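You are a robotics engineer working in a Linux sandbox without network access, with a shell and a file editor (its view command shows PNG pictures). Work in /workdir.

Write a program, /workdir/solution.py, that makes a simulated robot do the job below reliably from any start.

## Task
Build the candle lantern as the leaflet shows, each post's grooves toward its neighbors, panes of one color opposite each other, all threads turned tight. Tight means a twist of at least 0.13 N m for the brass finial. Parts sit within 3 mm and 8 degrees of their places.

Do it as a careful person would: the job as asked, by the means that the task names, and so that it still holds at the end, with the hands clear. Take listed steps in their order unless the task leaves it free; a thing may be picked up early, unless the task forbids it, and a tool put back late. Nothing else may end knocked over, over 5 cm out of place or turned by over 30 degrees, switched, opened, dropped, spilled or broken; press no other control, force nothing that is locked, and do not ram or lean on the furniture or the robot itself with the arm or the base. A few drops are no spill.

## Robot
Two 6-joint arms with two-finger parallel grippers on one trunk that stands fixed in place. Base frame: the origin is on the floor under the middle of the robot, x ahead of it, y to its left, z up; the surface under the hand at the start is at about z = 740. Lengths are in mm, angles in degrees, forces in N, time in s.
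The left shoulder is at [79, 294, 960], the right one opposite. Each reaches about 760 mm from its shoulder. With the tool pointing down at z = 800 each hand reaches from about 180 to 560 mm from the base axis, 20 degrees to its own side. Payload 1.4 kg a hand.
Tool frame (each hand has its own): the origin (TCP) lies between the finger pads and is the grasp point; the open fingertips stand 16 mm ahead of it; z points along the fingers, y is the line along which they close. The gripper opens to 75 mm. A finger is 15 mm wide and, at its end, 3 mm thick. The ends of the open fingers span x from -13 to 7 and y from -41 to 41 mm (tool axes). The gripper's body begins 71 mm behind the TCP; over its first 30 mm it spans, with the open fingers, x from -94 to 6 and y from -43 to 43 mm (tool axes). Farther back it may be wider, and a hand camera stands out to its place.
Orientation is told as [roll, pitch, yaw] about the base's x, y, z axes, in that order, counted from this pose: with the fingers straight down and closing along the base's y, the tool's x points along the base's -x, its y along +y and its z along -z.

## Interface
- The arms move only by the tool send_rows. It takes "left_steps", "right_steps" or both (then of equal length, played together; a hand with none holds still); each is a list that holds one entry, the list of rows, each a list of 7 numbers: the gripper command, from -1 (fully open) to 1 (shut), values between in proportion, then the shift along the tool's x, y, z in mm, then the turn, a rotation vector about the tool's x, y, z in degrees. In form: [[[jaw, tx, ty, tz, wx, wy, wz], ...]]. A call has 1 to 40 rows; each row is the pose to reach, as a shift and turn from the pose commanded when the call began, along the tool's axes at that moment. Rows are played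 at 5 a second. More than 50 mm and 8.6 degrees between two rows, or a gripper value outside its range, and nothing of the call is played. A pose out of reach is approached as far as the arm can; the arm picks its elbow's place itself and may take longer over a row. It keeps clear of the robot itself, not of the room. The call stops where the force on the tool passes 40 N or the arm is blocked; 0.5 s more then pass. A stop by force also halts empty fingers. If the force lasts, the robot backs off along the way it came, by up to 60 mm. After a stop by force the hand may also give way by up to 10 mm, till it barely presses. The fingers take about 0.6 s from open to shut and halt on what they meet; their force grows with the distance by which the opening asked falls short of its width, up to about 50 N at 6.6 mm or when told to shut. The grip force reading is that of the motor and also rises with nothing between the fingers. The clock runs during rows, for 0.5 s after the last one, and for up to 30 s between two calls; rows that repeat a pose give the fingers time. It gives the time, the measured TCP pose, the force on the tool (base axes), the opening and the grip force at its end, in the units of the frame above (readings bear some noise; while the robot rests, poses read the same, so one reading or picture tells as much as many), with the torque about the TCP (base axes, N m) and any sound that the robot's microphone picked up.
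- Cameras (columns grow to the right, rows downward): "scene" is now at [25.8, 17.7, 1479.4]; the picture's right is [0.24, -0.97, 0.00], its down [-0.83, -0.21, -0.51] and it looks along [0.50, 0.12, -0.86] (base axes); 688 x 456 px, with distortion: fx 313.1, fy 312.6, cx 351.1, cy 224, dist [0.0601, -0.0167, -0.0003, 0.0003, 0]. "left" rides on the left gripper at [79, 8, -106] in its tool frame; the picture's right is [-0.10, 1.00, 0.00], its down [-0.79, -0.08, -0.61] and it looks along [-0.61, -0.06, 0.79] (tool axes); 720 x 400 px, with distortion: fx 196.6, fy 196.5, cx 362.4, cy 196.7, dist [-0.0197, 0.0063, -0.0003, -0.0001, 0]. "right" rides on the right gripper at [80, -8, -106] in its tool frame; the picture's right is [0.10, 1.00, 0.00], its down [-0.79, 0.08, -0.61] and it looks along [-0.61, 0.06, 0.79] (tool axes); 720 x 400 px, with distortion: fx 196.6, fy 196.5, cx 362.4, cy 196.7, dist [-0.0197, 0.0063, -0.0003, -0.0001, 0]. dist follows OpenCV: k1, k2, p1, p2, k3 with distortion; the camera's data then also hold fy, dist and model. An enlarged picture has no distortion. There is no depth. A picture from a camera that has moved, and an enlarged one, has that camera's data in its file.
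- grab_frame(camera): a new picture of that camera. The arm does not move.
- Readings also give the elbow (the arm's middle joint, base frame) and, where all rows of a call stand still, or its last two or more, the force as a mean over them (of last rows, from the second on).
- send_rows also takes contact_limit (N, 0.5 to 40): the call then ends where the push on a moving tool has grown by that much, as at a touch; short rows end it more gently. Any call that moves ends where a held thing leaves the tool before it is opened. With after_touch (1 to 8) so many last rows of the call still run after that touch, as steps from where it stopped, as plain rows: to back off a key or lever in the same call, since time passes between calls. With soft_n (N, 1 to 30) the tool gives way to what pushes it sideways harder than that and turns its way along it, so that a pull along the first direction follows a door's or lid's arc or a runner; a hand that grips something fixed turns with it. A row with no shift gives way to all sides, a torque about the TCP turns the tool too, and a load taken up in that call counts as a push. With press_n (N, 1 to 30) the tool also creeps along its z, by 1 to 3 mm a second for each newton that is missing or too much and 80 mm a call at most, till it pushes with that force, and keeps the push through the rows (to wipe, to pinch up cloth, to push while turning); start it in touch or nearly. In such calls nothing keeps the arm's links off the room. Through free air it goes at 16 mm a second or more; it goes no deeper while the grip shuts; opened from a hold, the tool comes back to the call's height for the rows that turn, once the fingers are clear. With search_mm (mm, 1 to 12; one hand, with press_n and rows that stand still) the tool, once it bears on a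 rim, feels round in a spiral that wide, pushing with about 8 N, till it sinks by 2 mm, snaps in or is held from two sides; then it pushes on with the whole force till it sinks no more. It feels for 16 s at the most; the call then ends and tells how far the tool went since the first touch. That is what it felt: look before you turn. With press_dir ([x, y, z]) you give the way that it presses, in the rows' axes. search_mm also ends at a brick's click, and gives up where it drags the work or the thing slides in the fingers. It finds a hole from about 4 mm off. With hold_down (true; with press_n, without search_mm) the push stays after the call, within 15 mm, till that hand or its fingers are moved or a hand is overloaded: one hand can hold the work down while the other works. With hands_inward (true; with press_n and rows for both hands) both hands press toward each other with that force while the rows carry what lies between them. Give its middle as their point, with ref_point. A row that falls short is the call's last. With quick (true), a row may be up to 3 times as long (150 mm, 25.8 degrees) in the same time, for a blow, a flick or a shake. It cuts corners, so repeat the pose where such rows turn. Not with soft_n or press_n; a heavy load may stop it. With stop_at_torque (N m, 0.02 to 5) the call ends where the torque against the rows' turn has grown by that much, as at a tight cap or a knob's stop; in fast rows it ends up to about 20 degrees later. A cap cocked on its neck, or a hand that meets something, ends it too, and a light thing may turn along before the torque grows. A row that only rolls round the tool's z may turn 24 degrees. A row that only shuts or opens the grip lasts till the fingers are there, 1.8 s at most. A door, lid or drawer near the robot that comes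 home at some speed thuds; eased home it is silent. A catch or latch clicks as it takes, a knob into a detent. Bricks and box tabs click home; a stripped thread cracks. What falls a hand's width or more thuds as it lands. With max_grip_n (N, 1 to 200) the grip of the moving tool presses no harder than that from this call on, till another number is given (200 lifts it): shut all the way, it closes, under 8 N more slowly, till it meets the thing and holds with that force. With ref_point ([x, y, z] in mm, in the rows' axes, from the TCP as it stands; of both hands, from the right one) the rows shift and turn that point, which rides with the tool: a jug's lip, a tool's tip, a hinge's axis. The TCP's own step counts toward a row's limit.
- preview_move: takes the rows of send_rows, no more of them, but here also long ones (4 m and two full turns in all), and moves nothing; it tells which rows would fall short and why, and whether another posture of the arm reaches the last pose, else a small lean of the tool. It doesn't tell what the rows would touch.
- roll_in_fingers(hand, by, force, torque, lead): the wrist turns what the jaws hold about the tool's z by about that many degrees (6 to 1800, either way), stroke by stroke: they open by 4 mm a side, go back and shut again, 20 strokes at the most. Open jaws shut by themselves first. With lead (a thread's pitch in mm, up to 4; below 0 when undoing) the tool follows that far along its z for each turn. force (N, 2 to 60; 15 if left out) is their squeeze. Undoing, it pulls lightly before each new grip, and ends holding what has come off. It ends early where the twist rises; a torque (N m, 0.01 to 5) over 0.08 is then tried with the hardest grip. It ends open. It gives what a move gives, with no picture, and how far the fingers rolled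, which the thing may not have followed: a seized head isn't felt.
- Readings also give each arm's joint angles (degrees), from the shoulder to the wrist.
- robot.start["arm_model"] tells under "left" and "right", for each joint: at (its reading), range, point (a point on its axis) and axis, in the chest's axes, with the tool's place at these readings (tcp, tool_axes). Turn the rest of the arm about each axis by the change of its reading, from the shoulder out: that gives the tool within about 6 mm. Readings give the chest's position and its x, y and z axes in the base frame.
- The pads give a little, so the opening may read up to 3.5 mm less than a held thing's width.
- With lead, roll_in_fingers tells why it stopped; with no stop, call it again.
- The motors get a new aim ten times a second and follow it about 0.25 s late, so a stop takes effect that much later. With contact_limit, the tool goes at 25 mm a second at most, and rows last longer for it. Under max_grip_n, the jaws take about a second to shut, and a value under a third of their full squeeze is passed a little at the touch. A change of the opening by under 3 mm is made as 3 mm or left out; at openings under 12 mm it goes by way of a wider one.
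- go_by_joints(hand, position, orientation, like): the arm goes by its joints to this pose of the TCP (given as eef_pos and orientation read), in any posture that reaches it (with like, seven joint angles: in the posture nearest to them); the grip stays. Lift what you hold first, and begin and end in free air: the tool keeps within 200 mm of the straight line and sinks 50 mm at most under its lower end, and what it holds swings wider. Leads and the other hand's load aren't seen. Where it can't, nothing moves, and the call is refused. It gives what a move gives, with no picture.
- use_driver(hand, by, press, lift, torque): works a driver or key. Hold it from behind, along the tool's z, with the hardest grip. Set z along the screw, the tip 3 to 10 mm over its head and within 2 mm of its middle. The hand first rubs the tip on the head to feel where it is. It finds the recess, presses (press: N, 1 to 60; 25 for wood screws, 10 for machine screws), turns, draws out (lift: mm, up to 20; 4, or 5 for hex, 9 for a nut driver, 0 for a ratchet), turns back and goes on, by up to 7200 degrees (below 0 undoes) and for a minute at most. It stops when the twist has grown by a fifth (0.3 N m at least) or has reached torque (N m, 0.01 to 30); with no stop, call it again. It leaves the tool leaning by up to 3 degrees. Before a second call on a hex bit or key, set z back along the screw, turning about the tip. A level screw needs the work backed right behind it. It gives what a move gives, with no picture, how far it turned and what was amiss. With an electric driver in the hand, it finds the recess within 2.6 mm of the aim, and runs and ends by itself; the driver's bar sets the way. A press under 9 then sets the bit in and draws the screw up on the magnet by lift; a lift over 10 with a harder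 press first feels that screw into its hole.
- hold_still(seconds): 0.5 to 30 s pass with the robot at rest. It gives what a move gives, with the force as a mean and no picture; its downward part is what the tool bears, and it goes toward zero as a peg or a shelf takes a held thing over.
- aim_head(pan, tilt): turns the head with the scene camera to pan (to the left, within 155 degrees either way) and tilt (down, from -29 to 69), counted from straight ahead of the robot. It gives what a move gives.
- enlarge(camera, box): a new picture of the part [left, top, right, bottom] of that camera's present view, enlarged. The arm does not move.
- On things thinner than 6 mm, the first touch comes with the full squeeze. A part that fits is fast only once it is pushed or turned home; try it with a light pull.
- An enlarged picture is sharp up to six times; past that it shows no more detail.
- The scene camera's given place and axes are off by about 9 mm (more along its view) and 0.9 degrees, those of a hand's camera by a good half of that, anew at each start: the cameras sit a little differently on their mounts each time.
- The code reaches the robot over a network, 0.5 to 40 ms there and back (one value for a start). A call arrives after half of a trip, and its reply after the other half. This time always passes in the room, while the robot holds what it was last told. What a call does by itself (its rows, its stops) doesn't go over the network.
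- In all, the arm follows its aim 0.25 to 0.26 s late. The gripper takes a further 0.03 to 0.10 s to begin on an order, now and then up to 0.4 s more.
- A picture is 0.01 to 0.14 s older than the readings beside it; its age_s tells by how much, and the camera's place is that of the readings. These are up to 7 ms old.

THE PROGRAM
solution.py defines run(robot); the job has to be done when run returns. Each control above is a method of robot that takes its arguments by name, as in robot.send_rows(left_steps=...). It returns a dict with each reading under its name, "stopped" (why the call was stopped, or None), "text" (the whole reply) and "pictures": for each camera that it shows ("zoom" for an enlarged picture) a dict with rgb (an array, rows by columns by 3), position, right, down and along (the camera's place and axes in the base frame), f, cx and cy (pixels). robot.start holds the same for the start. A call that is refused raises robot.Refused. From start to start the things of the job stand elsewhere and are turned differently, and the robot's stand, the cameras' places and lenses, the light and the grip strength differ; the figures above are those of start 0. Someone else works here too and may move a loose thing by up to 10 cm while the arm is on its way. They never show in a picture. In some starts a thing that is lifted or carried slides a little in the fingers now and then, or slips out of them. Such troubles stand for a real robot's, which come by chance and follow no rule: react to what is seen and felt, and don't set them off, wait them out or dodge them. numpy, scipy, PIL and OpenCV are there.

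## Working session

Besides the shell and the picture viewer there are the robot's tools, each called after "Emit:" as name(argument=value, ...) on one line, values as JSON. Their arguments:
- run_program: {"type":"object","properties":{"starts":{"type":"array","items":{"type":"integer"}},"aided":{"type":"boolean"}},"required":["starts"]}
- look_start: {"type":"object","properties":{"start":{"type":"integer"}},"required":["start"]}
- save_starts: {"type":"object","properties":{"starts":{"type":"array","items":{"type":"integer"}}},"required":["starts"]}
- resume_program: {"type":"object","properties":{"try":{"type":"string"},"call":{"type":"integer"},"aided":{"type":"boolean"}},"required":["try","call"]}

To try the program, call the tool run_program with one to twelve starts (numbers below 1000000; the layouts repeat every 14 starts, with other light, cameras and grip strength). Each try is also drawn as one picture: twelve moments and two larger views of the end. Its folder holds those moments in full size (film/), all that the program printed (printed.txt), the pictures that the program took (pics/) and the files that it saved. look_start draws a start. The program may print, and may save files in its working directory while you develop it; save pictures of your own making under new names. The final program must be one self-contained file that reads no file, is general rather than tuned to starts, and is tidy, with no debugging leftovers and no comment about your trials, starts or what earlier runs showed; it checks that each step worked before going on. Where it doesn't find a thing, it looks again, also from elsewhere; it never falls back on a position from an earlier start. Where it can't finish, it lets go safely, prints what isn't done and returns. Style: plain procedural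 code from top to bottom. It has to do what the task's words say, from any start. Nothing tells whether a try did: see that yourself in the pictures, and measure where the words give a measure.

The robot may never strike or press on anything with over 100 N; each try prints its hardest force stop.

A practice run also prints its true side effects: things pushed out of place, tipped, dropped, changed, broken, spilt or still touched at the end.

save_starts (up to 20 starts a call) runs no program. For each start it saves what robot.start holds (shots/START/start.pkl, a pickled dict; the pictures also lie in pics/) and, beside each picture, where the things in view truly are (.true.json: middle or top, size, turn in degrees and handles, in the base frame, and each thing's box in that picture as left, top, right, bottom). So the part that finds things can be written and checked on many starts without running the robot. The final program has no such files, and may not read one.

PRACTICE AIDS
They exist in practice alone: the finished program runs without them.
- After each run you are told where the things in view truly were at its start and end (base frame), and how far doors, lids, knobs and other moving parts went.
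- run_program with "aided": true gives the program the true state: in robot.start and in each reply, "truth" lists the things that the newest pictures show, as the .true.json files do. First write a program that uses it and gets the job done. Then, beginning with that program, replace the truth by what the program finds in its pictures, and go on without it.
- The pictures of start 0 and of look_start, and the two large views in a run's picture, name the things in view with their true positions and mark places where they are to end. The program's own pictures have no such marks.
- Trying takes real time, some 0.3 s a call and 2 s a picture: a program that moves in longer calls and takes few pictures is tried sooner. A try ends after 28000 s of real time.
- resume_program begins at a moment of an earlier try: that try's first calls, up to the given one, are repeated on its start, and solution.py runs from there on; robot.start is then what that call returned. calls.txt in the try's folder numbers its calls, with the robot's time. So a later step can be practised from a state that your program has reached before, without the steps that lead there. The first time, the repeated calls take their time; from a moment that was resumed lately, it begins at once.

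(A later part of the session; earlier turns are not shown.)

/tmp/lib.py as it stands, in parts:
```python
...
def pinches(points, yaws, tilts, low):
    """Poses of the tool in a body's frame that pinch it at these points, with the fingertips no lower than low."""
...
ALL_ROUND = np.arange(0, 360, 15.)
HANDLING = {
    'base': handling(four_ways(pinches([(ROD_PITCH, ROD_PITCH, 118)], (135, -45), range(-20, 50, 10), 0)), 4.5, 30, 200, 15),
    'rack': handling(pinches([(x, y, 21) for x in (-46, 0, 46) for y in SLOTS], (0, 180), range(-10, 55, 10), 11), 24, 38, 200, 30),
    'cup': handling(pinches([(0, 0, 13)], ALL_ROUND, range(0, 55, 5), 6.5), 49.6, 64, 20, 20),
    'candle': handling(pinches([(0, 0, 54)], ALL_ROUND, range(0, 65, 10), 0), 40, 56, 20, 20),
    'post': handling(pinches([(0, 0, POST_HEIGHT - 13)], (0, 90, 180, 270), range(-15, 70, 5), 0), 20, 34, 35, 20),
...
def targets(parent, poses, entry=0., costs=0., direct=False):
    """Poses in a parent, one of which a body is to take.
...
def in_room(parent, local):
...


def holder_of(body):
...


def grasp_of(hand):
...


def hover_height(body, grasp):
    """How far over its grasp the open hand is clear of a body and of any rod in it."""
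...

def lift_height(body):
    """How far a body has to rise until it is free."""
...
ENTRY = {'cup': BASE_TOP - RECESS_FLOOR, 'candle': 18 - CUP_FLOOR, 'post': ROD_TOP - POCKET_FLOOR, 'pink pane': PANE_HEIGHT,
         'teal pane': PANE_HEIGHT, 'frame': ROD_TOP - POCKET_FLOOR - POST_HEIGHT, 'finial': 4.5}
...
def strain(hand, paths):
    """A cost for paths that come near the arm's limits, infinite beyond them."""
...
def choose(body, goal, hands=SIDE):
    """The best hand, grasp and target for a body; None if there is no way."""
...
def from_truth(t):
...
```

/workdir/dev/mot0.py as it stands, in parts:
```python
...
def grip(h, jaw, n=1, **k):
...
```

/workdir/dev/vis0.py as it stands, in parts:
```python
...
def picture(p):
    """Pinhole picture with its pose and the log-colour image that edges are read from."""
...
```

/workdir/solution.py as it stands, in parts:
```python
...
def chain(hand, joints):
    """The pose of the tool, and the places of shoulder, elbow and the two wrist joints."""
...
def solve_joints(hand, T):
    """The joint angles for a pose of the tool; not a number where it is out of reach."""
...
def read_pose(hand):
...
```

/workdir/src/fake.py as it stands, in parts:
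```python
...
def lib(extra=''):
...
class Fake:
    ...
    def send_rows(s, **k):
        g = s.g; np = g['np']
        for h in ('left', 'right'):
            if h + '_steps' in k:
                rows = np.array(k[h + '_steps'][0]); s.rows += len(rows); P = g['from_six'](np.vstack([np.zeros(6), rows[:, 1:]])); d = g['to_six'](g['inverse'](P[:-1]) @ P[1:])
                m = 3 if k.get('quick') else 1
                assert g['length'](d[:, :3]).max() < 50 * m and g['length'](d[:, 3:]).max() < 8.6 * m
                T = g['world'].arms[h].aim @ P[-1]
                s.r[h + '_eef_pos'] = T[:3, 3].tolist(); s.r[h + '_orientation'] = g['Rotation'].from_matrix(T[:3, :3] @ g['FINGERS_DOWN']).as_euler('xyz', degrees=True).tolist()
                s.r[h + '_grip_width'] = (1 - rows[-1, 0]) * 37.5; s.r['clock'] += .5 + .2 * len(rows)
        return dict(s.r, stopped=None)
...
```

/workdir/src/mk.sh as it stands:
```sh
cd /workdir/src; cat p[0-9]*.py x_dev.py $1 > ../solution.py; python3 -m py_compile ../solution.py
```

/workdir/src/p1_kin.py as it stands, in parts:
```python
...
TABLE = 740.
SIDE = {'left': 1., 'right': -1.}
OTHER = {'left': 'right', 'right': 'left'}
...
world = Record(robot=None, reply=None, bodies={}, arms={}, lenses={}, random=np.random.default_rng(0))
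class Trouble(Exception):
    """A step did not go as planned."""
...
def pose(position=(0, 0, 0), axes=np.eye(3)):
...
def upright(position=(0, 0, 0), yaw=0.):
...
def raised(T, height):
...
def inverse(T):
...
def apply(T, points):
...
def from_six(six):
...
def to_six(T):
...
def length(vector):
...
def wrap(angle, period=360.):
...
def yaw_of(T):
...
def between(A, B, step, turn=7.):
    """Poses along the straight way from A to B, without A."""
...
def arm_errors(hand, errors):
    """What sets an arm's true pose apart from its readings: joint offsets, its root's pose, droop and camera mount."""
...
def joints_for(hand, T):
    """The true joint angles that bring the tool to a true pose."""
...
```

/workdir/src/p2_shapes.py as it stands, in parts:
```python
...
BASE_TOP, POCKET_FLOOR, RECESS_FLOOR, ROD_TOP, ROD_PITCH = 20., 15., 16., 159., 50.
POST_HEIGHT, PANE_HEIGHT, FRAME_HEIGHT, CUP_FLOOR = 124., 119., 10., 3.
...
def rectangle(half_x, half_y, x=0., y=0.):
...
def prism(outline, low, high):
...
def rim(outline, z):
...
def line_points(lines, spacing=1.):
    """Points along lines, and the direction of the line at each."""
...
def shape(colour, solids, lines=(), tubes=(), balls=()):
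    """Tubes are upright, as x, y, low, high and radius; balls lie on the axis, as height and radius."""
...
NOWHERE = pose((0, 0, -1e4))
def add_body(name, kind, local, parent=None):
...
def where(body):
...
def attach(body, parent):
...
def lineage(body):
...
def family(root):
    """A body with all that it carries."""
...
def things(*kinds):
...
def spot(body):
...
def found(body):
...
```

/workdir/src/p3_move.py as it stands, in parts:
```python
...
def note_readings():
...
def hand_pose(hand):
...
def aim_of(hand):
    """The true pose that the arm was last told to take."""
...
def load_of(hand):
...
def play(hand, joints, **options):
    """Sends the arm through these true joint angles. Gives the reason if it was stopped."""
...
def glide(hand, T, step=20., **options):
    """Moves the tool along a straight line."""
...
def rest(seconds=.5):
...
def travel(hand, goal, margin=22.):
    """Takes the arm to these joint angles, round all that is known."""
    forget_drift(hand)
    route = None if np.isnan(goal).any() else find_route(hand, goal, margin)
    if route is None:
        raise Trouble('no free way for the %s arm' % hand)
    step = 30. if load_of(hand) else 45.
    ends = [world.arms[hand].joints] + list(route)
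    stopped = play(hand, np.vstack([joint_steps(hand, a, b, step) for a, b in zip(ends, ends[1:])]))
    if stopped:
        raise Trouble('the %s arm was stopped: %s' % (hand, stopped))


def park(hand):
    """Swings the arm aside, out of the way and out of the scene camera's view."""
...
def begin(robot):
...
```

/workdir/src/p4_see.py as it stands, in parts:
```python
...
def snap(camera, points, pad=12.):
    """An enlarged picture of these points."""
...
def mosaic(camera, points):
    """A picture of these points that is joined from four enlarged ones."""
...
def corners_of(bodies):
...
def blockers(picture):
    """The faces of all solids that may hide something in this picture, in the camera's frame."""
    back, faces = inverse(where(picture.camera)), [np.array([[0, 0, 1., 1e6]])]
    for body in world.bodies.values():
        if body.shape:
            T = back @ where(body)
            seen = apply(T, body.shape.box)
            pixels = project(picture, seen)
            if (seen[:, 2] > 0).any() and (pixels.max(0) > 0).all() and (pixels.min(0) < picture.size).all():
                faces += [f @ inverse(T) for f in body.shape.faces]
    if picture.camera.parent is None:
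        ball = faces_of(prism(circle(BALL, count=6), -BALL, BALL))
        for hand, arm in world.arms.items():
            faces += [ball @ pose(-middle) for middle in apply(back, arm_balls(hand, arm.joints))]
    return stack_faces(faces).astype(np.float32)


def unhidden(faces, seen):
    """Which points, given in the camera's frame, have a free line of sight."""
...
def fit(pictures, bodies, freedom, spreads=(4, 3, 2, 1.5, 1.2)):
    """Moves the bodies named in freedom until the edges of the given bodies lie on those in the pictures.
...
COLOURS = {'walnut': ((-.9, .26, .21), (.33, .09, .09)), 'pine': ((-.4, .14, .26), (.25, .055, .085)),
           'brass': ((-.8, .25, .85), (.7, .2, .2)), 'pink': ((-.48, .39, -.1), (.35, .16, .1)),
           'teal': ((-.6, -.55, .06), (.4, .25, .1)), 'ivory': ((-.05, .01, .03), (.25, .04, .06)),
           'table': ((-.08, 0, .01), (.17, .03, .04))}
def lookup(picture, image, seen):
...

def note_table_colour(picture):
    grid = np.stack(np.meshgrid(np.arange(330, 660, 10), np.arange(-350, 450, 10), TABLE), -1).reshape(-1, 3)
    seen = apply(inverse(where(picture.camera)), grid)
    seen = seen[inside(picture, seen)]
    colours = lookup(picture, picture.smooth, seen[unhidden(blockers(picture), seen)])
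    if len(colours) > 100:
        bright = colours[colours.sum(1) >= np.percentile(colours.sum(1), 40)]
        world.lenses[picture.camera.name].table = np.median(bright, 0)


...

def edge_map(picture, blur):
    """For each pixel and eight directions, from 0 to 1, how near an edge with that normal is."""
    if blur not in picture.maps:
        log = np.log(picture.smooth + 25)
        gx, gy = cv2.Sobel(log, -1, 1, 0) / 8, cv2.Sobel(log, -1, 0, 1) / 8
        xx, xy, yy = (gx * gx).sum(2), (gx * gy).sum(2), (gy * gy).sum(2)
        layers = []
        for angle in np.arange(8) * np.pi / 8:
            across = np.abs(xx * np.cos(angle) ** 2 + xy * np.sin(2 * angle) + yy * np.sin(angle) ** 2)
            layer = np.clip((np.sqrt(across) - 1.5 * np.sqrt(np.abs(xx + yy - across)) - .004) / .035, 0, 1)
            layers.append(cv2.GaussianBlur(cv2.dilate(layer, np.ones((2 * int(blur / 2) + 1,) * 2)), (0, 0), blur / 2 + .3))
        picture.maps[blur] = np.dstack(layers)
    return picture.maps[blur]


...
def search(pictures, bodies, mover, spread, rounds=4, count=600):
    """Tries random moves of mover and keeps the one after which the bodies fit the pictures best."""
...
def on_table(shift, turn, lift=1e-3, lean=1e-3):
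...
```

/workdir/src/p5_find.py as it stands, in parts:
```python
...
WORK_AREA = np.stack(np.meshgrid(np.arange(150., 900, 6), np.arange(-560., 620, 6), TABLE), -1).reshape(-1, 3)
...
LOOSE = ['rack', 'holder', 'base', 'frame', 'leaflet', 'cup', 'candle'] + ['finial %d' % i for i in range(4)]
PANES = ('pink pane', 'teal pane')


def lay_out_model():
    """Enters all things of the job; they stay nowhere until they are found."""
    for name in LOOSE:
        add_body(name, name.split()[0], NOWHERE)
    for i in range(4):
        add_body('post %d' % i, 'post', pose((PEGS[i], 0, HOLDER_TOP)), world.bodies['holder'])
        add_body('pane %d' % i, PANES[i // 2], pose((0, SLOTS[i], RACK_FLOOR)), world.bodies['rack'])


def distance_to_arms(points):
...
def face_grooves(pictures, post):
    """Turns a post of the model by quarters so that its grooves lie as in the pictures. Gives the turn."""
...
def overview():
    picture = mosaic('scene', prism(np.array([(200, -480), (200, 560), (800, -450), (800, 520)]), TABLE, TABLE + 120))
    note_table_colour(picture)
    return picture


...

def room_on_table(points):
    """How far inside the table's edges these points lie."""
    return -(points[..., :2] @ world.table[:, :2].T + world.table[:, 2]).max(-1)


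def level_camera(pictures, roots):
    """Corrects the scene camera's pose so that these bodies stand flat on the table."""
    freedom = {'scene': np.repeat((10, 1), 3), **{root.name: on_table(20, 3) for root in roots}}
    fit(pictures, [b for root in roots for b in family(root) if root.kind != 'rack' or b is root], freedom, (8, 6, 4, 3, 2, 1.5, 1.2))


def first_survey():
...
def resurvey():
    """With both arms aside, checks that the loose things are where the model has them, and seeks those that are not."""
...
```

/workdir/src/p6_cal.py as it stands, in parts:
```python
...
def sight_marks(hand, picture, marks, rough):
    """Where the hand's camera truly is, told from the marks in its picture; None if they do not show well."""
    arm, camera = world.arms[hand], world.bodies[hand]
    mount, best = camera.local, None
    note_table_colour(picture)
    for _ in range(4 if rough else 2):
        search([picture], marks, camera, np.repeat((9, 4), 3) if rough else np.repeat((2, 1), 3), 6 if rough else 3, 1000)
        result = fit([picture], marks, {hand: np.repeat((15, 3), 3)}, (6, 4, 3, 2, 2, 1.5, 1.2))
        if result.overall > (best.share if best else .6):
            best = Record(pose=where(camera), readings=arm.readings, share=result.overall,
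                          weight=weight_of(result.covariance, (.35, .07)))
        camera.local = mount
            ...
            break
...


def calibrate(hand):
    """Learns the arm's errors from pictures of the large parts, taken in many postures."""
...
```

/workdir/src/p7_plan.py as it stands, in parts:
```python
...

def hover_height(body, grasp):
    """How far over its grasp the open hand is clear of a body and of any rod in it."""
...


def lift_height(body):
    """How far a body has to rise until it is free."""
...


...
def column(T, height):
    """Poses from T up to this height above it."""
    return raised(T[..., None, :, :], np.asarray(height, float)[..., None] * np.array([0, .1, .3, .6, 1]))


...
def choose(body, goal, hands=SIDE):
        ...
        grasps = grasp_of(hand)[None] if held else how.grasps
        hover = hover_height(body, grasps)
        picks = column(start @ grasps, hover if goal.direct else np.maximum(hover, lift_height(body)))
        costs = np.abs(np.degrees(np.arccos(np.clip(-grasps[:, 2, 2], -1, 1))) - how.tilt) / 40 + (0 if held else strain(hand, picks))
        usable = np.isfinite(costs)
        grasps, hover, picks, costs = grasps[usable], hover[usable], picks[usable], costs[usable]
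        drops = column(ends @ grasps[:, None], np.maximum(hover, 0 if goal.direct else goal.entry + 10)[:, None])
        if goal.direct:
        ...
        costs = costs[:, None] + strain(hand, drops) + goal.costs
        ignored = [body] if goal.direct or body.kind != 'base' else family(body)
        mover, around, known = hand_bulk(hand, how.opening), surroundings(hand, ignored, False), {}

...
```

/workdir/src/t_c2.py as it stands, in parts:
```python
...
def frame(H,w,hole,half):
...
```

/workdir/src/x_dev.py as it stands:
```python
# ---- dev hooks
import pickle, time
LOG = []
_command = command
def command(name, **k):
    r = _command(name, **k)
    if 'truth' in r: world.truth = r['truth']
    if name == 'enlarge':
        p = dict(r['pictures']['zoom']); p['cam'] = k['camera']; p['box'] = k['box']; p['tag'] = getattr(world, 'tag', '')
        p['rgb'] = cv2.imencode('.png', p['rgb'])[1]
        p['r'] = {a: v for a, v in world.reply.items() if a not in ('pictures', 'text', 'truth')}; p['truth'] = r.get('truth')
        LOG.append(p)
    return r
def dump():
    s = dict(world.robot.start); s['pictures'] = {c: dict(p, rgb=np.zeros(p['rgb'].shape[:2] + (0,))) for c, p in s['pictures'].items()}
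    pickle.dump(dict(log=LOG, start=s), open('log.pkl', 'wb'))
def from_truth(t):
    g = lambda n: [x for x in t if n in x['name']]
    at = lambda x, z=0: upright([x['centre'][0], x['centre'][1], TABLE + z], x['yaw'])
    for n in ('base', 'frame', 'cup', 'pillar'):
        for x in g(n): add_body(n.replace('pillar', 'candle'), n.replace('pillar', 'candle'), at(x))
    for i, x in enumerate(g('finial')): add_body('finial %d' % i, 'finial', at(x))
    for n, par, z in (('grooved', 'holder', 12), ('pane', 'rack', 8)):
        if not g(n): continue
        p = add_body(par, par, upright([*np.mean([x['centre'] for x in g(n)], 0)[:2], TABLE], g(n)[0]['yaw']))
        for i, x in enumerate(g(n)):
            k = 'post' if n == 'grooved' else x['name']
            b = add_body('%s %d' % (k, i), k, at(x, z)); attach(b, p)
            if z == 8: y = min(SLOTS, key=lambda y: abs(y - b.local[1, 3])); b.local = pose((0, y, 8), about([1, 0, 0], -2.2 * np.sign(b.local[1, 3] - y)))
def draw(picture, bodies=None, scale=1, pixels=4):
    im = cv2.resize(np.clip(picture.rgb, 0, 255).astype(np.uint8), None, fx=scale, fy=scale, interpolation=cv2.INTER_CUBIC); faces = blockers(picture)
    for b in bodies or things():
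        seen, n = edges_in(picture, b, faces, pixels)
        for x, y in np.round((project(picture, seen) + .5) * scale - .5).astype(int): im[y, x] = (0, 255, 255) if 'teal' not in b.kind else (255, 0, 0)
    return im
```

```bash
cd /workdir/src; python3 - <<'E'
s=open('p4_see.py').read()
old=s[s.index("def note_table_colour"):s.index("def edge_map")]
s=s.replace(old,'''def table_colour(picture):
    """The colour of the bare table in a picture, or in the camera's last one that showed enough of it."""
    lens, T = world.lenses[picture.camera.name], where(picture.camera)
    pixels = world.random.uniform(0, picture.size - 1, (1500, 2))
    rays = np.column_stack([(pixels - picture.centre) / picture.f, np.ones(len(pixels))])
    seen = rays * (T[2, 3] - TABLE) / np.maximum(-rays @ T[2, :3], 1e-3)[:, None]
    seen = seen[(room_on_table(apply(T, seen)) > 15) & (length(seen) < 1200)]
    colours = lookup(picture, picture.smooth, seen[unhidden(blockers(picture), seen)])
    if len(colours) > 60:
        lens.table = np.median(colours[colours.sum(1) >= np.percentile(colours.sum(1), 40)], 0)
    return lens.table


def room_on_table(points):
    """How far inside the table's edges these points lie."""
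    return -(points[..., :2] @ world.table[:, :2].T + world.table[:, 2]).max(-1)


def colour_map(picture, colour):
    """For each pixel, from 0 to 1, how like this colour it is."""
    if 'features' not in picture.maps:
        red, green, blue = np.moveaxis(np.log((picture.smooth + 8) / (table_colour(picture).astype(np.float32) + 8)), -1, 0)
        picture.maps['features'] = (red + green + blue) / 3, red - green, np.minimum(green - blue, .9)
    if colour not in picture.maps:
        square = sum(((f - mean) / spread) ** 2 for f, mean, spread in zip(picture.maps['features'], *COLOURS[colour]))
        picture.maps[colour] = cv2.GaussianBlur(1 / (1 + (square / 4) ** 3), (0, 0), 1.)
    return picture.maps[colour]


''')
s=s.replace("        if body.shape:\n            T = back","        if body.shape and found(body):\n            T = back")
open('p4_see.py','w').write(s)
s=open('p5_find.py').read()
old=s[s.index("def room_on_table"):s.index("def level_camera")]
s=s.replace(old,'')
s=s.replace('''    picture = mosaic('scene', prism(np.array([(200, -480), (200, 560), (800, -450), (800, 520)]), TABLE, TABLE + 120))
    note_table_colour(picture)
    return picture''','''    return mosaic('scene', prism(np.array([(200, -480), (200, 560), (800, -450), (800, 520)]), TABLE, TABLE + 120))''')
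s=s.replace("    lay_out_model()\n","    lay_out_model()\n    world.table = ConvexHull(rectangle(170, 400, 500, 50)).equations\n")
open('p5_find.py','w').write(s)
s=open('p6_cal.py').read()
s=s.replace("    note_table_colour(picture)\n","")
open('p6_cal.py','w').write(s)
E
cat > p8_act.py <<'E'
# ---------------------------------------------------------------- taking and placing

ROUND = ('cup', 'candle', 'finial')
SLIDE = np.array([3, .5, 3, 1, 3, 1])


def leeway(body, unsure):
    """How far a body may lie from where the model has it."""
    turn = 1e-3 if body.kind in ROUND else 1.5
    if body.parent is None:
        return on_table(3, turn)
    if body.parent.kind == 'rack':
        return np.array([1, .3, 1e-3, 1.5, .1, .2])
    return on_table(1, 2 * turn, 3, 1) if unsure else on_table(.3, turn, .3, .2)


def look(hand, subject):
    """Fits the hand, its load and a thing on the table to new pictures of the hand's and the scene's camera."""
    arm, load = world.arms[hand], load_of(hand)
    rest()
    check_hold(hand)
    held, root = family(arm.body)[1:], subject and lineage(subject)[-1]
    standing = family(root) if root else []
    pictures = [snap(camera, corners_of(held + standing), pad) for camera, pad in ((hand, 16), ('scene', 6))]
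    freedom = {arm.body.name: np.repeat((1, .25), 3), **{b.name: leeway(b, b is subject) for b in standing}}
    if load:
        freedom[arm.grip.name] = SLIDE
    movers = [arm.body, arm.grip] + standing
    before, read = [b.local for b in movers], hand_pose(hand)
    for doubt in (1, 2.5, 4):
        for body, local in zip(movers, before):
            body.local = local
        if load:
            search(pictures, held, arm.grip, SLIDE * doubt * .7, 5, 400)
        if root and doubt > 1:
            search(pictures, standing, root, leeway(root, True) * doubt, 5, 400)
        result = fit(pictures, standing + held, freedom, (8, 6, 4, 3, 2, 1.5, 1.2))
        world.last = (pictures, result, doubt)
        missing = [b for b in (load, root, subject) if b and (result.share[b.name] < .45 or result.count[b.name] < 12)]
        if not missing:
            arm.errors.root = hand_pose(hand) @ inverse(read) @ arm.errors.root
            return pictures
    for body, local in zip(movers, before):
        body.local = local
    raise Trouble('the %s is not where it was' % missing[0].name)


def check_hold(hand):
    """Notices a load that has left the fingers."""
    load = load_of(hand)
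    if load and world.arms[hand].opening < HANDLING[load.kind].width - 4.2:
        load.parent, load.local = None, NOWHERE
        raise Trouble('the %s slipped out of the fingers' % load.name)


def feel_way(hand, T, step, limit):
    """Moves the tool straight to T, or until something is in the way. Gives the distance that is left."""
    left = length(hand_pose(hand)[:3, 3] - T[:3, 3])
    while glide(hand, T, step, contact_limit=limit):
        check_hold(hand)
        before, left = left, length(hand_pose(hand)[:3, 3] - T[:3, 3])
        if before - left < 3 or left < 5:
            return left
    return 0.


def slide_to(hand, T, step=15.):
    stopped = glide(hand, T, step)
    check_hold(hand)
    if stopped:
        raise Trouble('the %s arm was stopped: %s' % (hand, stopped))


def take(body, plan):
    hand, how = plan.hand, HANDLING[body.kind]
    arm, hover = world.arms[hand], hover_height(body, plan.grasp)
    park(OTHER[hand])
    set_jaws(hand, how.opening)
    travel(hand, joints_for(hand, raised(where(body) @ plan.grasp, hover)))
    pictures = look(hand, body)
    if body.kind == 'post' and face_grooves(pictures, body):
        raise Trouble('the %s faces another way' % body.name)
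    T = where(body) @ plan.grasp
    slide_to(hand, raised(T, hover - 8))
    if feel_way(hand, raised(T, 5), 5, 6) > 3 or feel_way(hand, T, 1.5, 4) > 3.5:
        raise Trouble('something is in the way of the fingers at the %s' % body.name)
    set_jaws(hand, 0, 1, max_grip_n=how.force)
    rest()
    if not -4.2 < arm.opening - how.width < 2.5:
        raise Trouble('the fingers did not get the %s' % body.name)
    height = lift_height(body)
    arm.grip.local = pose()
    attach(body, arm.grip)
    return height


def let_go(hand, parent):
    """Opens the fingers and lifts them clear of what they held."""
    body, grasp = load_of(hand), grasp_of(hand)
    set_jaws(hand, HANDLING[body.kind].opening, 2)
    attach(body, parent)
    if parent is None:
        body.local = upright((*spot(body)[:2], TABLE), yaw_of(where(body)))
    slide_to(hand, raised(aim_of(hand), hover_height(body, grasp)), 8)


def miss_of(body, parent, target):
    """How far a body lies from its target: shift and turn in the target's frame."""
    miss = inverse(in_room(parent, target)) @ where(body)
    return to_six(miss @ upright(yaw=-yaw_of(miss)) if body.kind in ROUND else miss)


def set_in(hand, goal, target):
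    """Lines the load up over its place, feels it in and lowers it all the way."""
    body = load_of(hand)

    def over(height):
        return raised(in_room(goal.parent, target), height) @ grasp_of(hand)

    travel(hand, joints_for(hand, over(goal.entry + 14)))
    look(hand, goal.parent)
    for attempt in range(8 if goal.entry else 0):
        for _ in range(3):
            slide_to(hand, over(goal.entry + 4), 5)
            look(hand, goal.parent)
            if length(miss_of(body, goal.parent, target)[:2]) < 1.2:
                break
        aside = pose(np.append(world.random.normal(0, .25 * min(attempt, 4), 2), 0))
        slide_to(hand, aside @ over(goal.entry + 2.5), 5)
        feel_way(hand, aside @ over(max(goal.entry - 8, -1)), 1.5, 3)
        look(hand, goal.parent)
        if miss_of(body, goal.parent, target)[2] < goal.entry - 2.2:
            break
        slide_to(hand, raised(aim_of(hand), 6), 5)
    else:
        if goal.entry:
            raise Trouble('the %s does not go in' % body.name)
    seat(hand, over)


def seat(hand, over):
    """Lowers the load until it stands."""
    if hand_pose(hand)[2, 3] > over(9)[2, 3] and feel_way(hand, over(7), 5, 8) > 5:
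        raise Trouble('the %s sticks' % load_of(hand).name)
    feel_way(hand, over(-2), 1.5, 4)


def shift_directly(hand, goal, target):
    """Lifts the load a little, if at all, and moves it straight to its place."""
    start, grasp = where(load_of(hand)), grasp_of(hand)
    end = in_room(goal.parent, target)
    way = np.concatenate([between(start, raised(start, goal.entry), 3), raised(between(start, end, 8, 5), goal.entry)])
    stopped = play(hand, joints_for(hand, way @ grasp))
    check_hold(hand)
    if stopped:
        raise Trouble('the %s arm was stopped: %s' % (hand, stopped))
    if goal.entry:
        look(hand, goal.parent)
        seat(hand, lambda height: raised(in_room(goal.parent, target), height) @ grasp_of(hand))


def carry(body, goal, plan):
    """Takes a body, unless it is in a hand already, brings it to its target and looks at the result."""
    hand = plan.hand
    height = 0 if holder_of(body) else take(body, plan)
    if goal.direct:
        shift_directly(hand, goal, plan.target)
    else:
        slide_to(hand, raised(aim_of(hand), height), 6)
        set_in(hand, goal, plan.target)
    let_go(hand, goal.parent)
    look(hand, body)


def regroup():
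    """After trouble: frees empty fingers, lifts the hands and looks over the table again."""
    for hand, arm in world.arms.items():
        try:
            check_hold(hand)
        except Trouble as trouble:
            print(trouble)
        if not load_of(hand) and arm.jaw > .99:
            set_jaws(hand, min(arm.opening + 16, 75), 2)
        if hand_pose(hand)[2, 3] < TABLE + 200:
            glide(hand, raised(hand_pose(hand), 40), 8, contact_limit=10)
    resurvey()


def persist(step, *arguments):
    """Repeats a step until it has nothing left to do. A step gives True when it has acted."""
    troubles = 0
    for _ in range(30):
        try:
            if not step(*arguments):
                return
        except Trouble as trouble:
            troubles += 1
            if troubles > 7:
                raise
            print('Trying again:', trouble)
            regroup()
    raise Trouble('the step does not come to an end')


E
cat > p9_job.py <<'E'
# ---------------------------------------------------------------- the job

QUARTERS = upright(yaw=np.arange(0., 360, 90))
ANY_TURN = upright(yaw=ALL_ROUND)
CUP_SEAT = pose((0, 0, RECESS_FLOOR))
CANDLE_SEAT = raised(CUP_SEAT, CUP_FLOOR)
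POST_SEATS = QUARTERS @ pose((-ROD_PITCH, -ROD_PITCH, POCKET_FLOOR))
PANE_SEATS = QUARTERS @ pose((0, ROD_PITCH, BASE_TOP))
FRAME_SEAT = pose((0, 0, POCKET_FLOOR + POST_HEIGHT))
FINIAL_SEATS = raised(POST_SEATS, ROD_TOP - POCKET_FLOOR - ENTRY['finial'])
SITE_MIDDLE = np.array([335., 0, TABLE])
TWINS = {'post': QUARTERS[:1], 'frame': QUARTERS, 'pink pane': QUARTERS[::2], 'teal pane': QUARTERS[::2],
         'cup': ANY_TURN, 'candle': ANY_TURN, 'finial': ANY_TURN}


def need(body):
    if not found(body):
        raise Trouble('the %s is not in sight' % body.name)
    return body


def move_best(bodies, goal):
    """Carries the one of these bodies to the goal for which that is easiest. Gives whether there was a way."""
    bodies = [b for b in bodies if holder_of(b)] or [b for b in bodies if found(b)]
    plans = [(choose(body, goal), body) for body in bodies]
    plans = [(plan, body) for plan, body in plans if plan]
    if plans:
        plan, body = min(plans, key=lambda pair: pair[0].cost)
        carry(body, goal, plan)
    return bool(plans)


def floor_points(ignore):
    """A search tree of the points of the table that things other than these stand over."""
    ignore = [b for root in ignore for b in family(root)]
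    return cKDTree(np.vstack([apply(where(b), b.shape.skin)[:, :2] for b in things() if found(b) and not any(b is i for i in ignore)]))


def footprint(body, T):
    outline = line_points(rim(body.shape.box[:4, :2], 0), 12)[0]
    return apply(T, np.vstack([outline, outline * .5]))


def set_aside(body, keep_free):
    """Puts a body down on a free part of the table within easy reach."""
    places = WORK_AREA[(room_on_table(WORK_AREA) > body.shape.radius + 25) & (np.abs(distance_to_arms(WORK_AREA) - 370) < 130)]
    places = places[(np.abs(places - keep_free)[:, :2].max(1) > 115 + body.shape.radius) & (np.abs(places[:, 1]) < 470) & (places[:, 0] > 230)]
    room = floor_points([body]).query(places[:, :2])[0] - body.shape.radius
    costs = length(places - spot(body)) / 300 + np.maximum(70 - room, 0) / 20 + (np.abs(places[:, 1]) < 130) * (places[:, 0] > keep_free[0])
    best = np.argsort(np.where(room > 12, costs, np.inf))[:160:20]
    best = best[room[best] > 12]
    turns = upright(yaw=yaw_of(where(body)) + ALL_ROUND[::2])
    goal = targets(None, pose(places[best])[:, None] @ turns, costs=np.repeat(costs[best], len(turns)))
    if not move_best([body], goal):
        raise Trouble('there is no way to set the %s aside' % body.name)


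def choose_site():
    """A place for the base that both arms reach well and where few things have to make room."""
    base = world.bodies['base']
    sites = SITE_MIDDLE + np.stack(np.meshgrid(np.arange(-35, 90, 10), np.arange(-80, 81, 10), 0), -1).reshape(-1, 3)
    costs = (length(sites - SITE_MIDDLE) / 70) ** 2 + 100. * (room_on_table(footprint(base, pose(sites))).min(-1) < 12)
    for body in things():
        if body.parent is None and found(body) and body is not base:
            gap = site_gap(body, sites)
            if body.kind in ROUND + ('frame',):
                costs += 1.5 * (gap < 30)
            else:
                costs += 100. * (gap < 15) + (np.maximum(110 - gap, 0) / 50) ** 2
    return sites[costs.argmin()]


def site_gap(body, sites):
    return np.abs(footprint(body, where(body)) - sites[..., None, :])[..., :2].max(-1).min(-1) - 70


def stand_base():
    """Brings the base to where both arms reach it, square to the robot."""
    base = need(world.bodies['base'])
    held = [load_of(hand) for hand in SIDE if load_of(hand)]
    if not held and length(spot(base) - world.site) < 25 and abs(wrap(yaw_of(where(base)), 90)) < 7:
        return False
    in_the_way = [b for b in things(*ROUND, 'frame') if found(b) and b.parent is None and site_gap(b, world.site) < 25]
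    first = (held + in_the_way + [base])[0]
    if first is not base:
        set_aside(first, world.site)
    elif not move_best([base], targets(None, pose(world.site) @ QUARTERS)):
        raise Trouble('there is no way to move the base')
    return True


def in_lantern(*kinds):
    return [b for b in things(*kinds) if b.parent is world.bodies['base']]


def seated(body, seat):
    miss = miss_of(body, world.bodies['base'], seat @ TWINS[body.kind][np.abs(wrap(yaw_of(inverse(seat @ TWINS[body.kind]) @ body.local))).argmin()])
    sunk = 8 * (body.kind == 'finial')
    return length(miss[:2]) < 2.6 and -2.2 - sunk < miss[2] < 2.2 and length(miss[3:5]) < 5 and abs(miss[5]) < 6


def vacant(seats, parts):
    return np.array([seat for seat in seats if all(length(b.local[:2, 3] - seat[:2, 3]) > 30 for b in parts)]).reshape(-1, 4, 4)


def fit_parts(kind, seats):
    """Sets the next part of this kind into one of the seats."""
    base = need(world.bodies['base'])
    right = [b for b in in_lantern(kind) if any(seated(b, seat) for seat in seats)]
    if len(right) == len(things(kind)):
        return False
    wrong = [b for b in in_lantern(kind) if not any(b is r for r in right)]
    loose = wrong or [b for b in things(kind) if b.parent is not base]
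    goal = targets(base, vacant(seats, right)[:, None] @ TWINS[kind], ENTRY[kind])
    if not move_best(loose, goal):
        bring_nearer(need(max(loose, key=found)))
    return True


def bring_nearer(body):
    if body.parent is world.bodies['rack']:
        drag_rack()
    elif body.kind in ROUND + ('frame',):
        set_aside(body, spot(world.bodies['base']))
    else:
        raise Trouble('there is no way to reach the %s' % body.name)


def fit_posts():
    """Puts the next post on a rod, or turns one that is on its rod until its grooves face its neighbours."""
    base, posts = need(world.bodies['base']), in_lantern('post')
    for post in posts:
        seat = POST_SEATS[length(POST_SEATS[:, :2, 3] - post.local[:2, 3]).argmin()]
        if not seated(post, seat):
            left = wrap(yaw_of(seat) - yaw_of(post.local))
            turns = [0] if abs(left) < 135 else [0, 90, -90]
            goal = targets(base, seat @ upright(yaw=np.array(turns, float)), 8, 2. * np.sign(np.abs(turns)), True)
            if not move_best([post], goal):
                raise Trouble('there is no way to turn the %s' % post.name)
            return True
    if len(posts) == 4:
        return False
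    seats = vacant(POST_SEATS, posts)
    goal = targets(base, seats[:, None] @ QUARTERS, ENTRY['post'], np.tile((0, 3, 4, 3), len(seats)))
    if not move_best([b for b in things('post') if b.parent is not base], goal):
        raise Trouble('there is no way to bring a post')
    return True


def fit_panes(kind):
    """Panes of one colour go opposite each other."""
    sides = PANE_SEATS
    for pane in in_lantern(*PANES)[:1]:
        side = length(PANE_SEATS[:, :2, 3] - pane.local[:2, 3]).argmin()
        sides = PANE_SEATS[(side + (pane.kind != kind)) % 2::2]
    return fit_parts(kind, sides)


def rack_goal(ends, costs):
    """Those of the poses to which the rack can be dragged straight without touching anything."""
    rack = world.bodies['rack']
    ways = where(rack) @ from_six(to_six(inverse(where(rack)) @ ends)[:, None] * np.linspace(.2, 1, 5)[:, None])
    points = footprint(rack, ways)
    gaps = floor_points([rack]).query(points[..., :2], distance_upper_bound=50)[0].min(-1)
    free = (gaps > np.linspace(4, 14, 5)).all(-1) & (room_on_table(points).min((1, 2)) > 5)
    best = np.argsort(np.where(free, costs, np.inf))[:min(free.sum(), 40)]
    return targets(None, ends[best], 0, costs[best], True)


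def drag_rack():
    """Drags the rack just so far that all its panes are within reach."""
    rack = world.bodies['rack']
    moves = world.random.uniform(-1, 1, (1500, 3)) * (300, 300, 45) * world.random.uniform(.2, 1, (1500, 1))
    ends = upright(spot(rack) + moves * (1, 1, 0), yaw_of(where(rack)) + moves[:, 2])
    costs = length(moves * (1, 1, 3)) / 100
    grasps = pinches([(0, 0, PANE_HEIGHT - 12)], (0, 180), range(0, 50, 15), 0)
    for pane in family(rack)[1:]:
        picks = ends[:, None] @ pane.local @ grasps
        picks = np.stack([picks, raised(picks, 45)], -3)
        costs += np.min([strain(hand, picks).min(-1) for hand in SIDE], 0) / 2
    if not move_best([rack], rack_goal(ends[np.isfinite(costs)], costs[np.isfinite(costs)])):
        raise Trouble('there is no way to draw the rack nearer')


def return_rack():
    rack = need(world.bodies['rack'])
    miss = miss_of(rack, None, world.rack_home)
    if length(miss[:2]) < 32 and abs(miss[5]) < 16 and not holder_of(rack):
        return False
    moves = world.random.uniform(-1, 1, (200, 3)) * (16, 16, 9)
    if not move_best([rack], rack_goal(world.rack_home @ upright(moves * (1, 1, 0), moves[:, 2]), length(moves) / 30)):
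        raise Trouble('there is no way to push the rack back')
    return True


def prepare():
    first_survey()
    world.rack_home = where(world.bodies['rack'])
    for hand in SIDE:
        calibrate(hand)
    resurvey()
    world.site = choose_site()


STEPS = [('stand the base within reach', stand_base),
         ('set the cup into the recess', fit_parts, 'cup', CUP_SEAT[None]),
         ('stand the candle in the cup', fit_parts, 'candle', CANDLE_SEAT[None]),
         ('slide the posts onto the rods', fit_posts),
         ('slide in the pink panes', fit_panes, 'pink pane'),
         ('slide in the teal panes', fit_panes, 'teal pane'),
         ('put the rack back', return_rack),
         ('lay on the top frame', fit_parts, 'frame', FRAME_SEAT[None]),
         ('put on the finials', fit_parts, 'finial', FINIAL_SEATS)]


def run(robot):
    begin(robot)
    prepare()
    for _, step, *arguments in STEPS:
        persist(step, *arguments)
    for hand in SIDE:
        park(hand)
E
cat > t_n.py <<'E'
# dry run of the planning on all layouts with a kinematic robot and perfect sight
from fake import *
exec(lib()); command=_command
look=lambda h,s:None; face_grooves=lambda p,b:0; rest=lambda s=.5:None; resurvey=lambda:None
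_sj=set_jaws
def set_jaws(h,o,rows=1,**k):
    _sj(h,o,rows,**k)
    if o==0: world.robot.grip=HANDLING[world.next.kind].width; world.robot.r[h+'_grip_width']=world.robot.grip; world.reply=world.robot.r; note_readings()
_carry=carry
def carry(body,goal,plan):
    world.next=body; g=plan.grasp; world.o+=' %s:%s%d/%.0f%s'%(body.kind[:2],plan.hand[0],np.degrees(np.arccos(-g[2,2]+1e-9*np.sign(g[2,2]))),plan.cost,'*' if goal.direct else '' if goal.parent else '^'); _carry(body,goal,plan); body.local=plan.target
def regroup(): raise SystemError
for S in map(int,sys.argv[1:]):
    R=Fake(S,globals()); begin(R); t=time.time(); from_truth(R.start['truth']); world.o=''
    world.table=ConvexHull(rectangle(350,600,560,50) if S!=8 else np.array([(285,-35),(700,380),(1000,0),(400,-700),(150,-500)])).equations
    for n in ('frame','cup','candle'):
        if n not in world.bodies: add_body(n,n,upright((420,-380,740)))
    try:
        for h in SIDE: park(h)
        world.rack_home=where(world.bodies['rack']); world.site=choose_site()
        for _,step,*a in STEPS: persist(step,*a)
    except SystemError as e: world.o+=' FAIL '
    print('L%d'%S,world.site[:2],'%ds'%(time.time()-t),'sim %d'%R.r['clock'],world.o,flush=True)
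E
sed -i "s/s.r\[h + '_grip_width'\] = (1 - rows\[-1, 0\]) \* 37.5;/s.r[h + '_grip_width'] = (1 - rows[-1, 0]) * 37.5 if rows[-1, 0] < 1 else getattr(s, 'grip', 0);/" fake.py
(timeout 550 python3 t_n.py 7 8 9 10 11 12 13 > /tmp/o2 2>&1 &  timeout 550 python3 t_n.py 0 1 2 3 4 5 6 2>&1 | tail -20; wait; tail -20 /tmp/o2) | cut -c1-400
```

```text
Trying again: no free way for the left arm
L0 [330.   0.] 2s sim 62  fr:r10/4^ ba:l20/0^ cu:l25/2 FAIL 
Trying again: no free way for the left arm
L1 [310.   0.] 2s sim 65  fr:r10/4^ ba:l20/0^ cu:l25/2 FAIL 
Trying again: no free way for the right arm
L2 [300. -30.] 4s sim 70  fi:l15/3^ ba:l20/0^ cu:r25/2 FAIL 
Trying again: no free way for the left arm
L3 [330.  10.] 3s sim 78  fr:r10/3^ fi:r15/3^ ba:l20/0^ cu:l25/2 FAIL 
Trying again: no free way for the left arm
L4 [300.   0.] 2s sim 64  fr:r10/4^ ba:l20/0^ cu:l25/2 FAIL 
Trying again: no free way for the left arm
L5 [300. -30.] 2s sim 60  fr:r10/4^ ba:l20/0^ cu:l25/2 FAIL 
Trying again: no free way for the left arm
L6 [330.   0.] 2s sim 62  fr:r10/4^ ba:l20/0^ cu:l25/2 FAIL 
Trying again: no free way for the right arm
L7 [330. -40.] 3s sim 69  fr:r10/4^ ba:l20/0^ cu:r25/2 FAIL 
Trying again: no free way for the left arm
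L8 [420. -60.] 3s sim 64  fi:r15/3^ ba:r20/0^ cu:l25/2 FAIL 
Trying again: no free way for the left arm
L9 [330.   0.] 2s sim 65  fr:r10/4^ ba:l20/0^ cu:l25/2 FAIL 
Trying again: no free way for the left arm
L10 [330.   0.] 2s sim 62  fr:r10/3^ ba:l20/0^ cu:l30/2 FAIL 
Trying again: no free way for the right arm
L11 [330. -20.] 5s sim 95  fr:r10/4^ fi:r15/3^ ba:l20/0^ cu:r25/2 FAIL 
Trying again: no free way for the left arm
L12 [300. -30.] 3s sim 56  fi:l15/3^ ba:l20/0^ cu:l25/2 FAIL 
Trying again: no free way for the left arm
L13 [330.   0.] 5s sim 83  cu:l20/1^ fi:l15/3^ ba:r20/0^ cu:l25/2 FAIL 
```

```bash
cd /workdir/src; python3 - <<'E'
s=open('p7_plan.py').read()
old=s[s.index("def hover_height"):s.index("def lift_height")]
s=s.replace(old,'''def hover_height(body, T, parent):
    """How far over the grasp T the open hand is clear of a body and of what it stands in."""
    top = corners_of(family(lineage(parent)[-1]))[:, 2].max() if parent else TABLE
    own = corners_of(family(body))[:, 2].max() - spot(body)[2]
    return np.maximum(top - T[..., 2, 3], own - HANDLING[body.kind].grasps[:, 2, 3].min()) + 30


''')
s=s.replace("np.array([0, .1, .3, .6, 1])","np.array([0, .1, .25, .45, .7, 1])")
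s=s.replace("        hover = hover_height(body, grasps)\n","        hover = hover_height(body, start @ grasps, None if held else body.parent)\n")
s=s.replace('''        grasps, hover, picks, costs = grasps[usable], hover[usable], picks[usable], costs[usable]
        drops = column(ends @ grasps[:, None], np.maximum(hover, 0 if goal.direct else goal.entry + 10)[:, None])''','''        grasps, picks, costs = grasps[usable], picks[usable], costs[usable]
        drops = ends @ grasps[:, None]
        drops = column(drops, np.maximum(hover_height(body, drops, goal.parent), 0 if goal.direct else goal.entry + 14))''')
s=s.replace("ignored = [body] if goal.direct or body.kind != 'base' else family(body)","ignored = family(body)")
open('p7_plan.py','w').write(s)
s=open('p8_act.py').read()
s=s.replace("hover_height(body, plan.grasp)","hover_height(body, where(body) @ plan.grasp, body.parent)")
s=s.replace("    body, grasp = load_of(hand), grasp_of(hand)\n","    body = load_of(hand)\n").replace("hover_height(body, grasp)), 8)","hover_height(body, hand_pose(hand), parent)), 10)")
s=s.replace('''    travel(hand, joints_for(hand, over(goal.entry + 14)))
''','''    travel(hand, joints_for(hand, over(max(goal.entry + 14, hover_height(body, over(0), goal.parent)))))
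    if body.kind in ('cup', 'candle') and goal.parent:
        look(hand, goal.parent)
        feel_way(hand, over(goal.entry + 14), 8, 8)
''')
s=s.replace("    height = lift_height(body)\n","    height = max(lift_height(body), hover)\n")
s=s.replace("    slide_to(hand, raised(T, hover - 8))\n","    slide_to(hand, raised(T, hover - 5))\n")
open('p8_act.py','w').write(s)
E
(timeout 550 python3 t_n.py 7 8 9 10 11 12 13 > /tmp/o2 2>&1 &  timeout 550 python3 t_n.py 0 1 2 3 4 5 6 2>&1 | tail -20; wait; tail -20 /tmp/o2) | cut -c1-400
```

```text
L0 [330.   0.] 12s sim 496  fr:r10/4^ ba:l20/0^ cu:l25/2 ca:l30/0 po:r25/0 po:l35/0 po:l40/0 po:r35/3 po:r20/0* pi:l20/0 pi:l30/0 te:l25/0 te:l35/1 fr:r10/1 fi:r15/2 fi:r15/2 fi:l30/2 fi:r35/2
L1 [310.   0.] 12s sim 515  fr:r10/4^ ba:l20/0^ cu:l25/2 ca:l30/0 po:r25/0 po:r30/0 po:l35/0 po:l40/4 po:r20/0* pi:l20/0 pi:l30/1 te:l20/1 ra:l30/1* te:l35/1 ra:l30/0* fr:r10/1 fi:r15/1 fi:r15/1 fi:l15/2
L2 [300. -30.] 20s sim 486  fi:l15/3^ ba:l20/0^ cu:l25/2 ca:l40/3 po:l30/0 po:r30/0 po:l65/3 po:r35/3 po:r20/0* pi:l20/0 pi:l25/0 te:l25/0 te:l35/1 fr:r10/1 fi:r15/1 fi:r15/1 fi:r15/2 fi:r35/2
L3 [330.  10.] 22s sim 550  fr:r10/3^ fi:r15/3^ ba:l20/0^ cu:l25/2 ca:r30/0 po:r25/0 po:l35/0 po:r50/1 po:r35/3 po:r20/0* pi:l20/0 pi:l30/3 ra:l30/1* te:l20/0 te:l40/1 ra:l30/0* fr:r10/1 fi:l15/1 fi:r15/2 fi:r35/2 fi:r35/2
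L4 [300.   0.] 13s sim 543  fr:r10/4^ ba:l20/0^ cu:l25/2 ca:l30/0 po:r25/0 po:r25/0 po:l35/0 po:r30/3 po:l20/0* pi:l20/0 pi:l35/1 te:l35/1 ra:l30/0* te:l40/1 fr:r10/1 fi:l15/1 fi:r15/2 fi:l25/2 fi:r15/2
L5 [300. -30.] 27s sim 505  fr:r10/4^ ba:l20/0^ cu:l25/2 ca:l30/0 po:r25/0 po:r30/0 po:r35/0 po:l40/4 po:r20/0* pi:l20/0 pi:l25/0 te:l25/0 te:l40/1 fr:r10/1 fi:r15/2 fi:l15/2 fi:l35/2 fi:r45/2
L6 [330.   0.] 17s sim 503  fr:r10/4^ ba:l20/0^ cu:l25/2 ca:l30/0 po:r25/0 po:l35/0 po:r40/1 po:r35/3 po:r20/0* pi:l20/0 pi:l30/0 te:l25/0 te:l35/2 fr:r10/1 fi:r15/1 fi:r15/1 fi:l20/2 fi:r30/2
L7 [330. -40.] 13s sim 465  fr:r10/4^ ba:l20/0^ cu:r25/2 ca:l30/0 po:r30/0 po:r35/0 po:r45/1 po:r40/4 po:r20/0* pi:l25/0 pi:l30/1 te:l25/0 te:l40/1 fr:r10/1 fi:r15/1 fi:r15/1 fi:r30/2
Trying again: there is no way to draw the rack nearer
L8 [420. -60.] 5s sim 280  fi:r15/3^ ba:r20/0^ cu:l25/2 ca:l30/0 po:r35/0 po:r35/0 po:r40/1 po:r30/3 po:r25/0* pi:l60/4 FAIL 
L9 [330.   0.] 12s sim 508  fr:r10/4^ ba:l20/0^ cu:l25/2 ca:l30/0 po:l50/1 po:r50/1 po:l60/1 po:r55/4 po:r20/0* pi:l20/0 pi:l30/1 te:l25/0 ra:l30/0* te:l40/1 fr:r10/1 fi:r15/1 fi:r15/1 fi:r15/2 fi:r25/2
L10 [330.   0.] 11s sim 522  fr:r10/3^ ba:l20/0^ cu:l30/2 ca:l30/0 po:l45/1 po:r45/1 po:r50/1 po:l55/4 po:r20/0* pi:l20/0 pi:l30/1 te:l25/0 ra:l30/1* te:l35/1 fr:r10/1 fi:r15/2 fi:r15/2 fi:r25/2 fi:l20/2
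L11 [330. -20.] 16s sim 509  fr:r10/4^ fi:r15/3^ ba:l20/0^ cu:l25/2 ca:l30/0 po:r30/0 po:r30/0 po:r35/0 po:r30/3 po:r20/0* pi:l20/0 pi:l30/0 te:l25/0 te:l35/1 fr:r10/1 fi:l20/2 fi:r15/2 fi:r15/2 fi:r15/2
L12 [300. -30.] 16s sim 487  fi:l15/3^ ba:l20/0^ cu:l25/2 ca:l30/0 po:r25/0 po:r30/0 po:l35/0 po:r25/3 po:r20/0* pi:l20/0 pi:l25/0 te:l25/0 te:l40/1 fr:l10/1 fi:r15/2 fi:r15/2 fi:r15/2 fi:r50/4
L13 [330.   0.] 16s sim 535  cu:l20/1^ fi:l15/3^ ba:r20/0^ cu:l25/2 ca:l30/1 po:r25/0 po:r45/1 po:r35/3 po:r20/0* po:r40/4 po:l20/0* pi:l20/0 pi:l30/1 te:l25/0 te:l35/2 fr:r10/1 fi:l15/1 fi:r15/2 fi:r15/2 fi:r15/2
```

```bash
cd /workdir/src; python3 - <<'E'
s=open('x_dev.py').read()
i=s.index('def from_truth')
s='''

# ---- dev hooks
import pickle, time, os
np.set_printoptions(precision=1, suppress=True, linewidth=200)
LOG = []; STATES = {}; DEV = Record(calls=0, t0=time.time(), pics=[], out=None)
def say(*a):
    if DEV.out: DEV.out.write('%4d %4.0fs ' % (DEV.calls, world.reply['clock']) + ' '.join(map(str, a)) + '\\n'); DEV.out.flush()
def state():
    return pickle.dumps(dict(bodies={n: (b.kind, b.local, b.parent and b.parent.name, {k: v for k, v in vars(b).items() if k not in ('name', 'kind', 'local', 'parent', 'shape')}) for n, b in world.bodies.items()},
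        arms={h: {k: (vars(v) if k == 'errors' else v) for k, v in vars(a).items() if k not in ('body', 'grip')} for h, a in world.arms.items()},
        lenses={c: vars(l) for c, l in world.lenses.items()}, reply={a: v for a, v in world.reply.items() if a not in ('pictures', 'text', 'truth')},
        rest={k: v for k, v in vars(world).items() if k not in ('bodies', 'arms', 'lenses', 'reply', 'robot', 'last', 'note', 'truth')}))
def restore(s):
    s = pickle.loads(s); world.bodies = {}; vars(world).update(s['rest']); world.reply = s['reply']; world.lenses = {c: Record(**l) for c, l in s['lenses'].items()}
    for n, (k, T, p, x) in s['bodies'].items(): vars(add_body(n, k, T)).update(x)
    for n, (k, T, p, x) in s['bodies'].items(): world.bodies[n].parent = p and world.bodies[p]
    world.arms = {h: Record(**dict(a, errors=Record(**a['errors'])), body=world.bodies[h + ' hand'], grip=world.bodies[h + ' grip']) for h, a in s['arms'].items()}
    note_readings()
_command = command
def command(name, **k):
    r = _command(name, **k); DEV.calls += 1
    if 'truth' in r: world.truth = r['truth']
    if name == 'enlarge':
        p = r['pictures']['zoom']; DEV.pics.append(dict({a: p[a] for a in ('f', 'cx', 'cy', 'position', 'right', 'down', 'along')}, cam=k['camera'], rgb=cv2.imencode('.jpg', p['rgb'], [1, 93])[1]))
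    else:
        snd = [l for l in r['text'].splitlines() if 'sound' in l.lower() or 'heard' in l.lower()]
        if r['stopped'] or snd: say('   STOP', r['stopped'], snd or '', *[world.arms[h].force for h in SIDE if h + '_steps' in k])
    return r
def traced(name, before=None, after=None, keep=False):
    f = globals()[name]
    def g(*a, **k):
        if before: say(name, *before(*a, **k))
        st, n, calls = keep and state(), len(DEV.pics), DEV.calls
        try:
            r = f(*a, **k)
            if after: say('  ' + name, *after(r, *a, **k))
            return r
        except Trouble as t:
            say('  ' + name, 'TROUBLE', t); raise
        finally:
            if keep: LOG.append(dict(f=name, call=calls, args=[getattr(x, 'name', x if isinstance(x, str) else None) for x in a], state=st, pics=DEV.pics[n:], after=state()))
    globals()[name] = g
def dev_look(r, hand, subject):
    res = world.last[1]; arm = world.arms[hand]; load = load_of(hand); o = [hand[0], 'd%g' % world.last[2]]
    for b in {id(x): x for x in (load, subject and lineage(subject)[-1], subject) if x}.values(): o.append('%s %.2f/%d' % (b.name, res.share[b.name], res.count[b.name]))
    o += ['drift', to_six(inverse(tool_at0(hand)) @ hand_pose(hand))]
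    if load: o += ['slide', to_six(arm.grip.local)]
    if load and getattr(DEV, 'goal', None): o += ['miss', miss_of(load, DEV.goal[0].parent, DEV.goal[1])]
    elif subject: o += ['at', to_six(subject.local)]
    return o
def tool_at0(hand): return arm_errors(hand, world.arms[hand].errors.values).root @ chain(hand, world.arms[hand].joints)[0]
def dev_carry(body, goal, plan):
    DEV.goal = (goal, plan.target); STATES[DEV.calls] = state()
    return body.name, plan.hand, 'tilt %.0f cost %.1f' % (np.degrees(np.arccos(np.clip(-plan.grasp[2, 2], -1, 1))), plan.cost), 'to', to_six(plan.target), 'real %d' % (time.time() - DEV.t0)
def dev_start():
    DEV.out = open('trace.txt', 'w')
    traced('look', None, dev_look, True); traced('carry', dev_carry); traced('regroup', lambda: ())
    traced('find', None, lambda r, p, b: (b.name, spot(b), np.array(world.note) * 100)); traced('resurvey', None, None, True)
    traced('feel_way', None, lambda r, h, T, s, l: ('left %.1f' % r, world.arms[h].force)); traced('take', None, lambda r, b, p: ('width', world.arms[p.hand].opening))
    traced('calibrate', None, lambda r, h: (world.arms[h].errors.values,)); traced('travel'); traced('sight_marks', None, lambda r, *a: (r and round(r.share, 2),))
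    traced('persist', lambda step, *a: (step.__name__, STATES.__setitem__(DEV.calls, state()) or ''))
    for n, a in globals().get('MORE', {}).items(): traced(n, *a)
def dump():
    pickle.dump(dict(log=LOG, states=STATES), open('log.pkl', 'wb')); say('END real %d' % (time.time() - DEV.t0))
_astray = astray
def astray(hand, aim):
    r = _astray(hand, aim)
    if r: say('   ASTRAY', to_six(inverse(aim) @ read_pose(hand)), solve_joints(hand, aim), world.arms[hand].readings, world.reply['text'][:200].replace('\\n', '|'))
    return r
_run = run
def run(robot):
    dev_start()
    try: _run(robot)
    finally: dump()
'''+s[i:]
open('x_dev.py','w').write(s)
E
sh mk.sh; wc -l ../solution.py
```

```text
1901 ../solution.py
```

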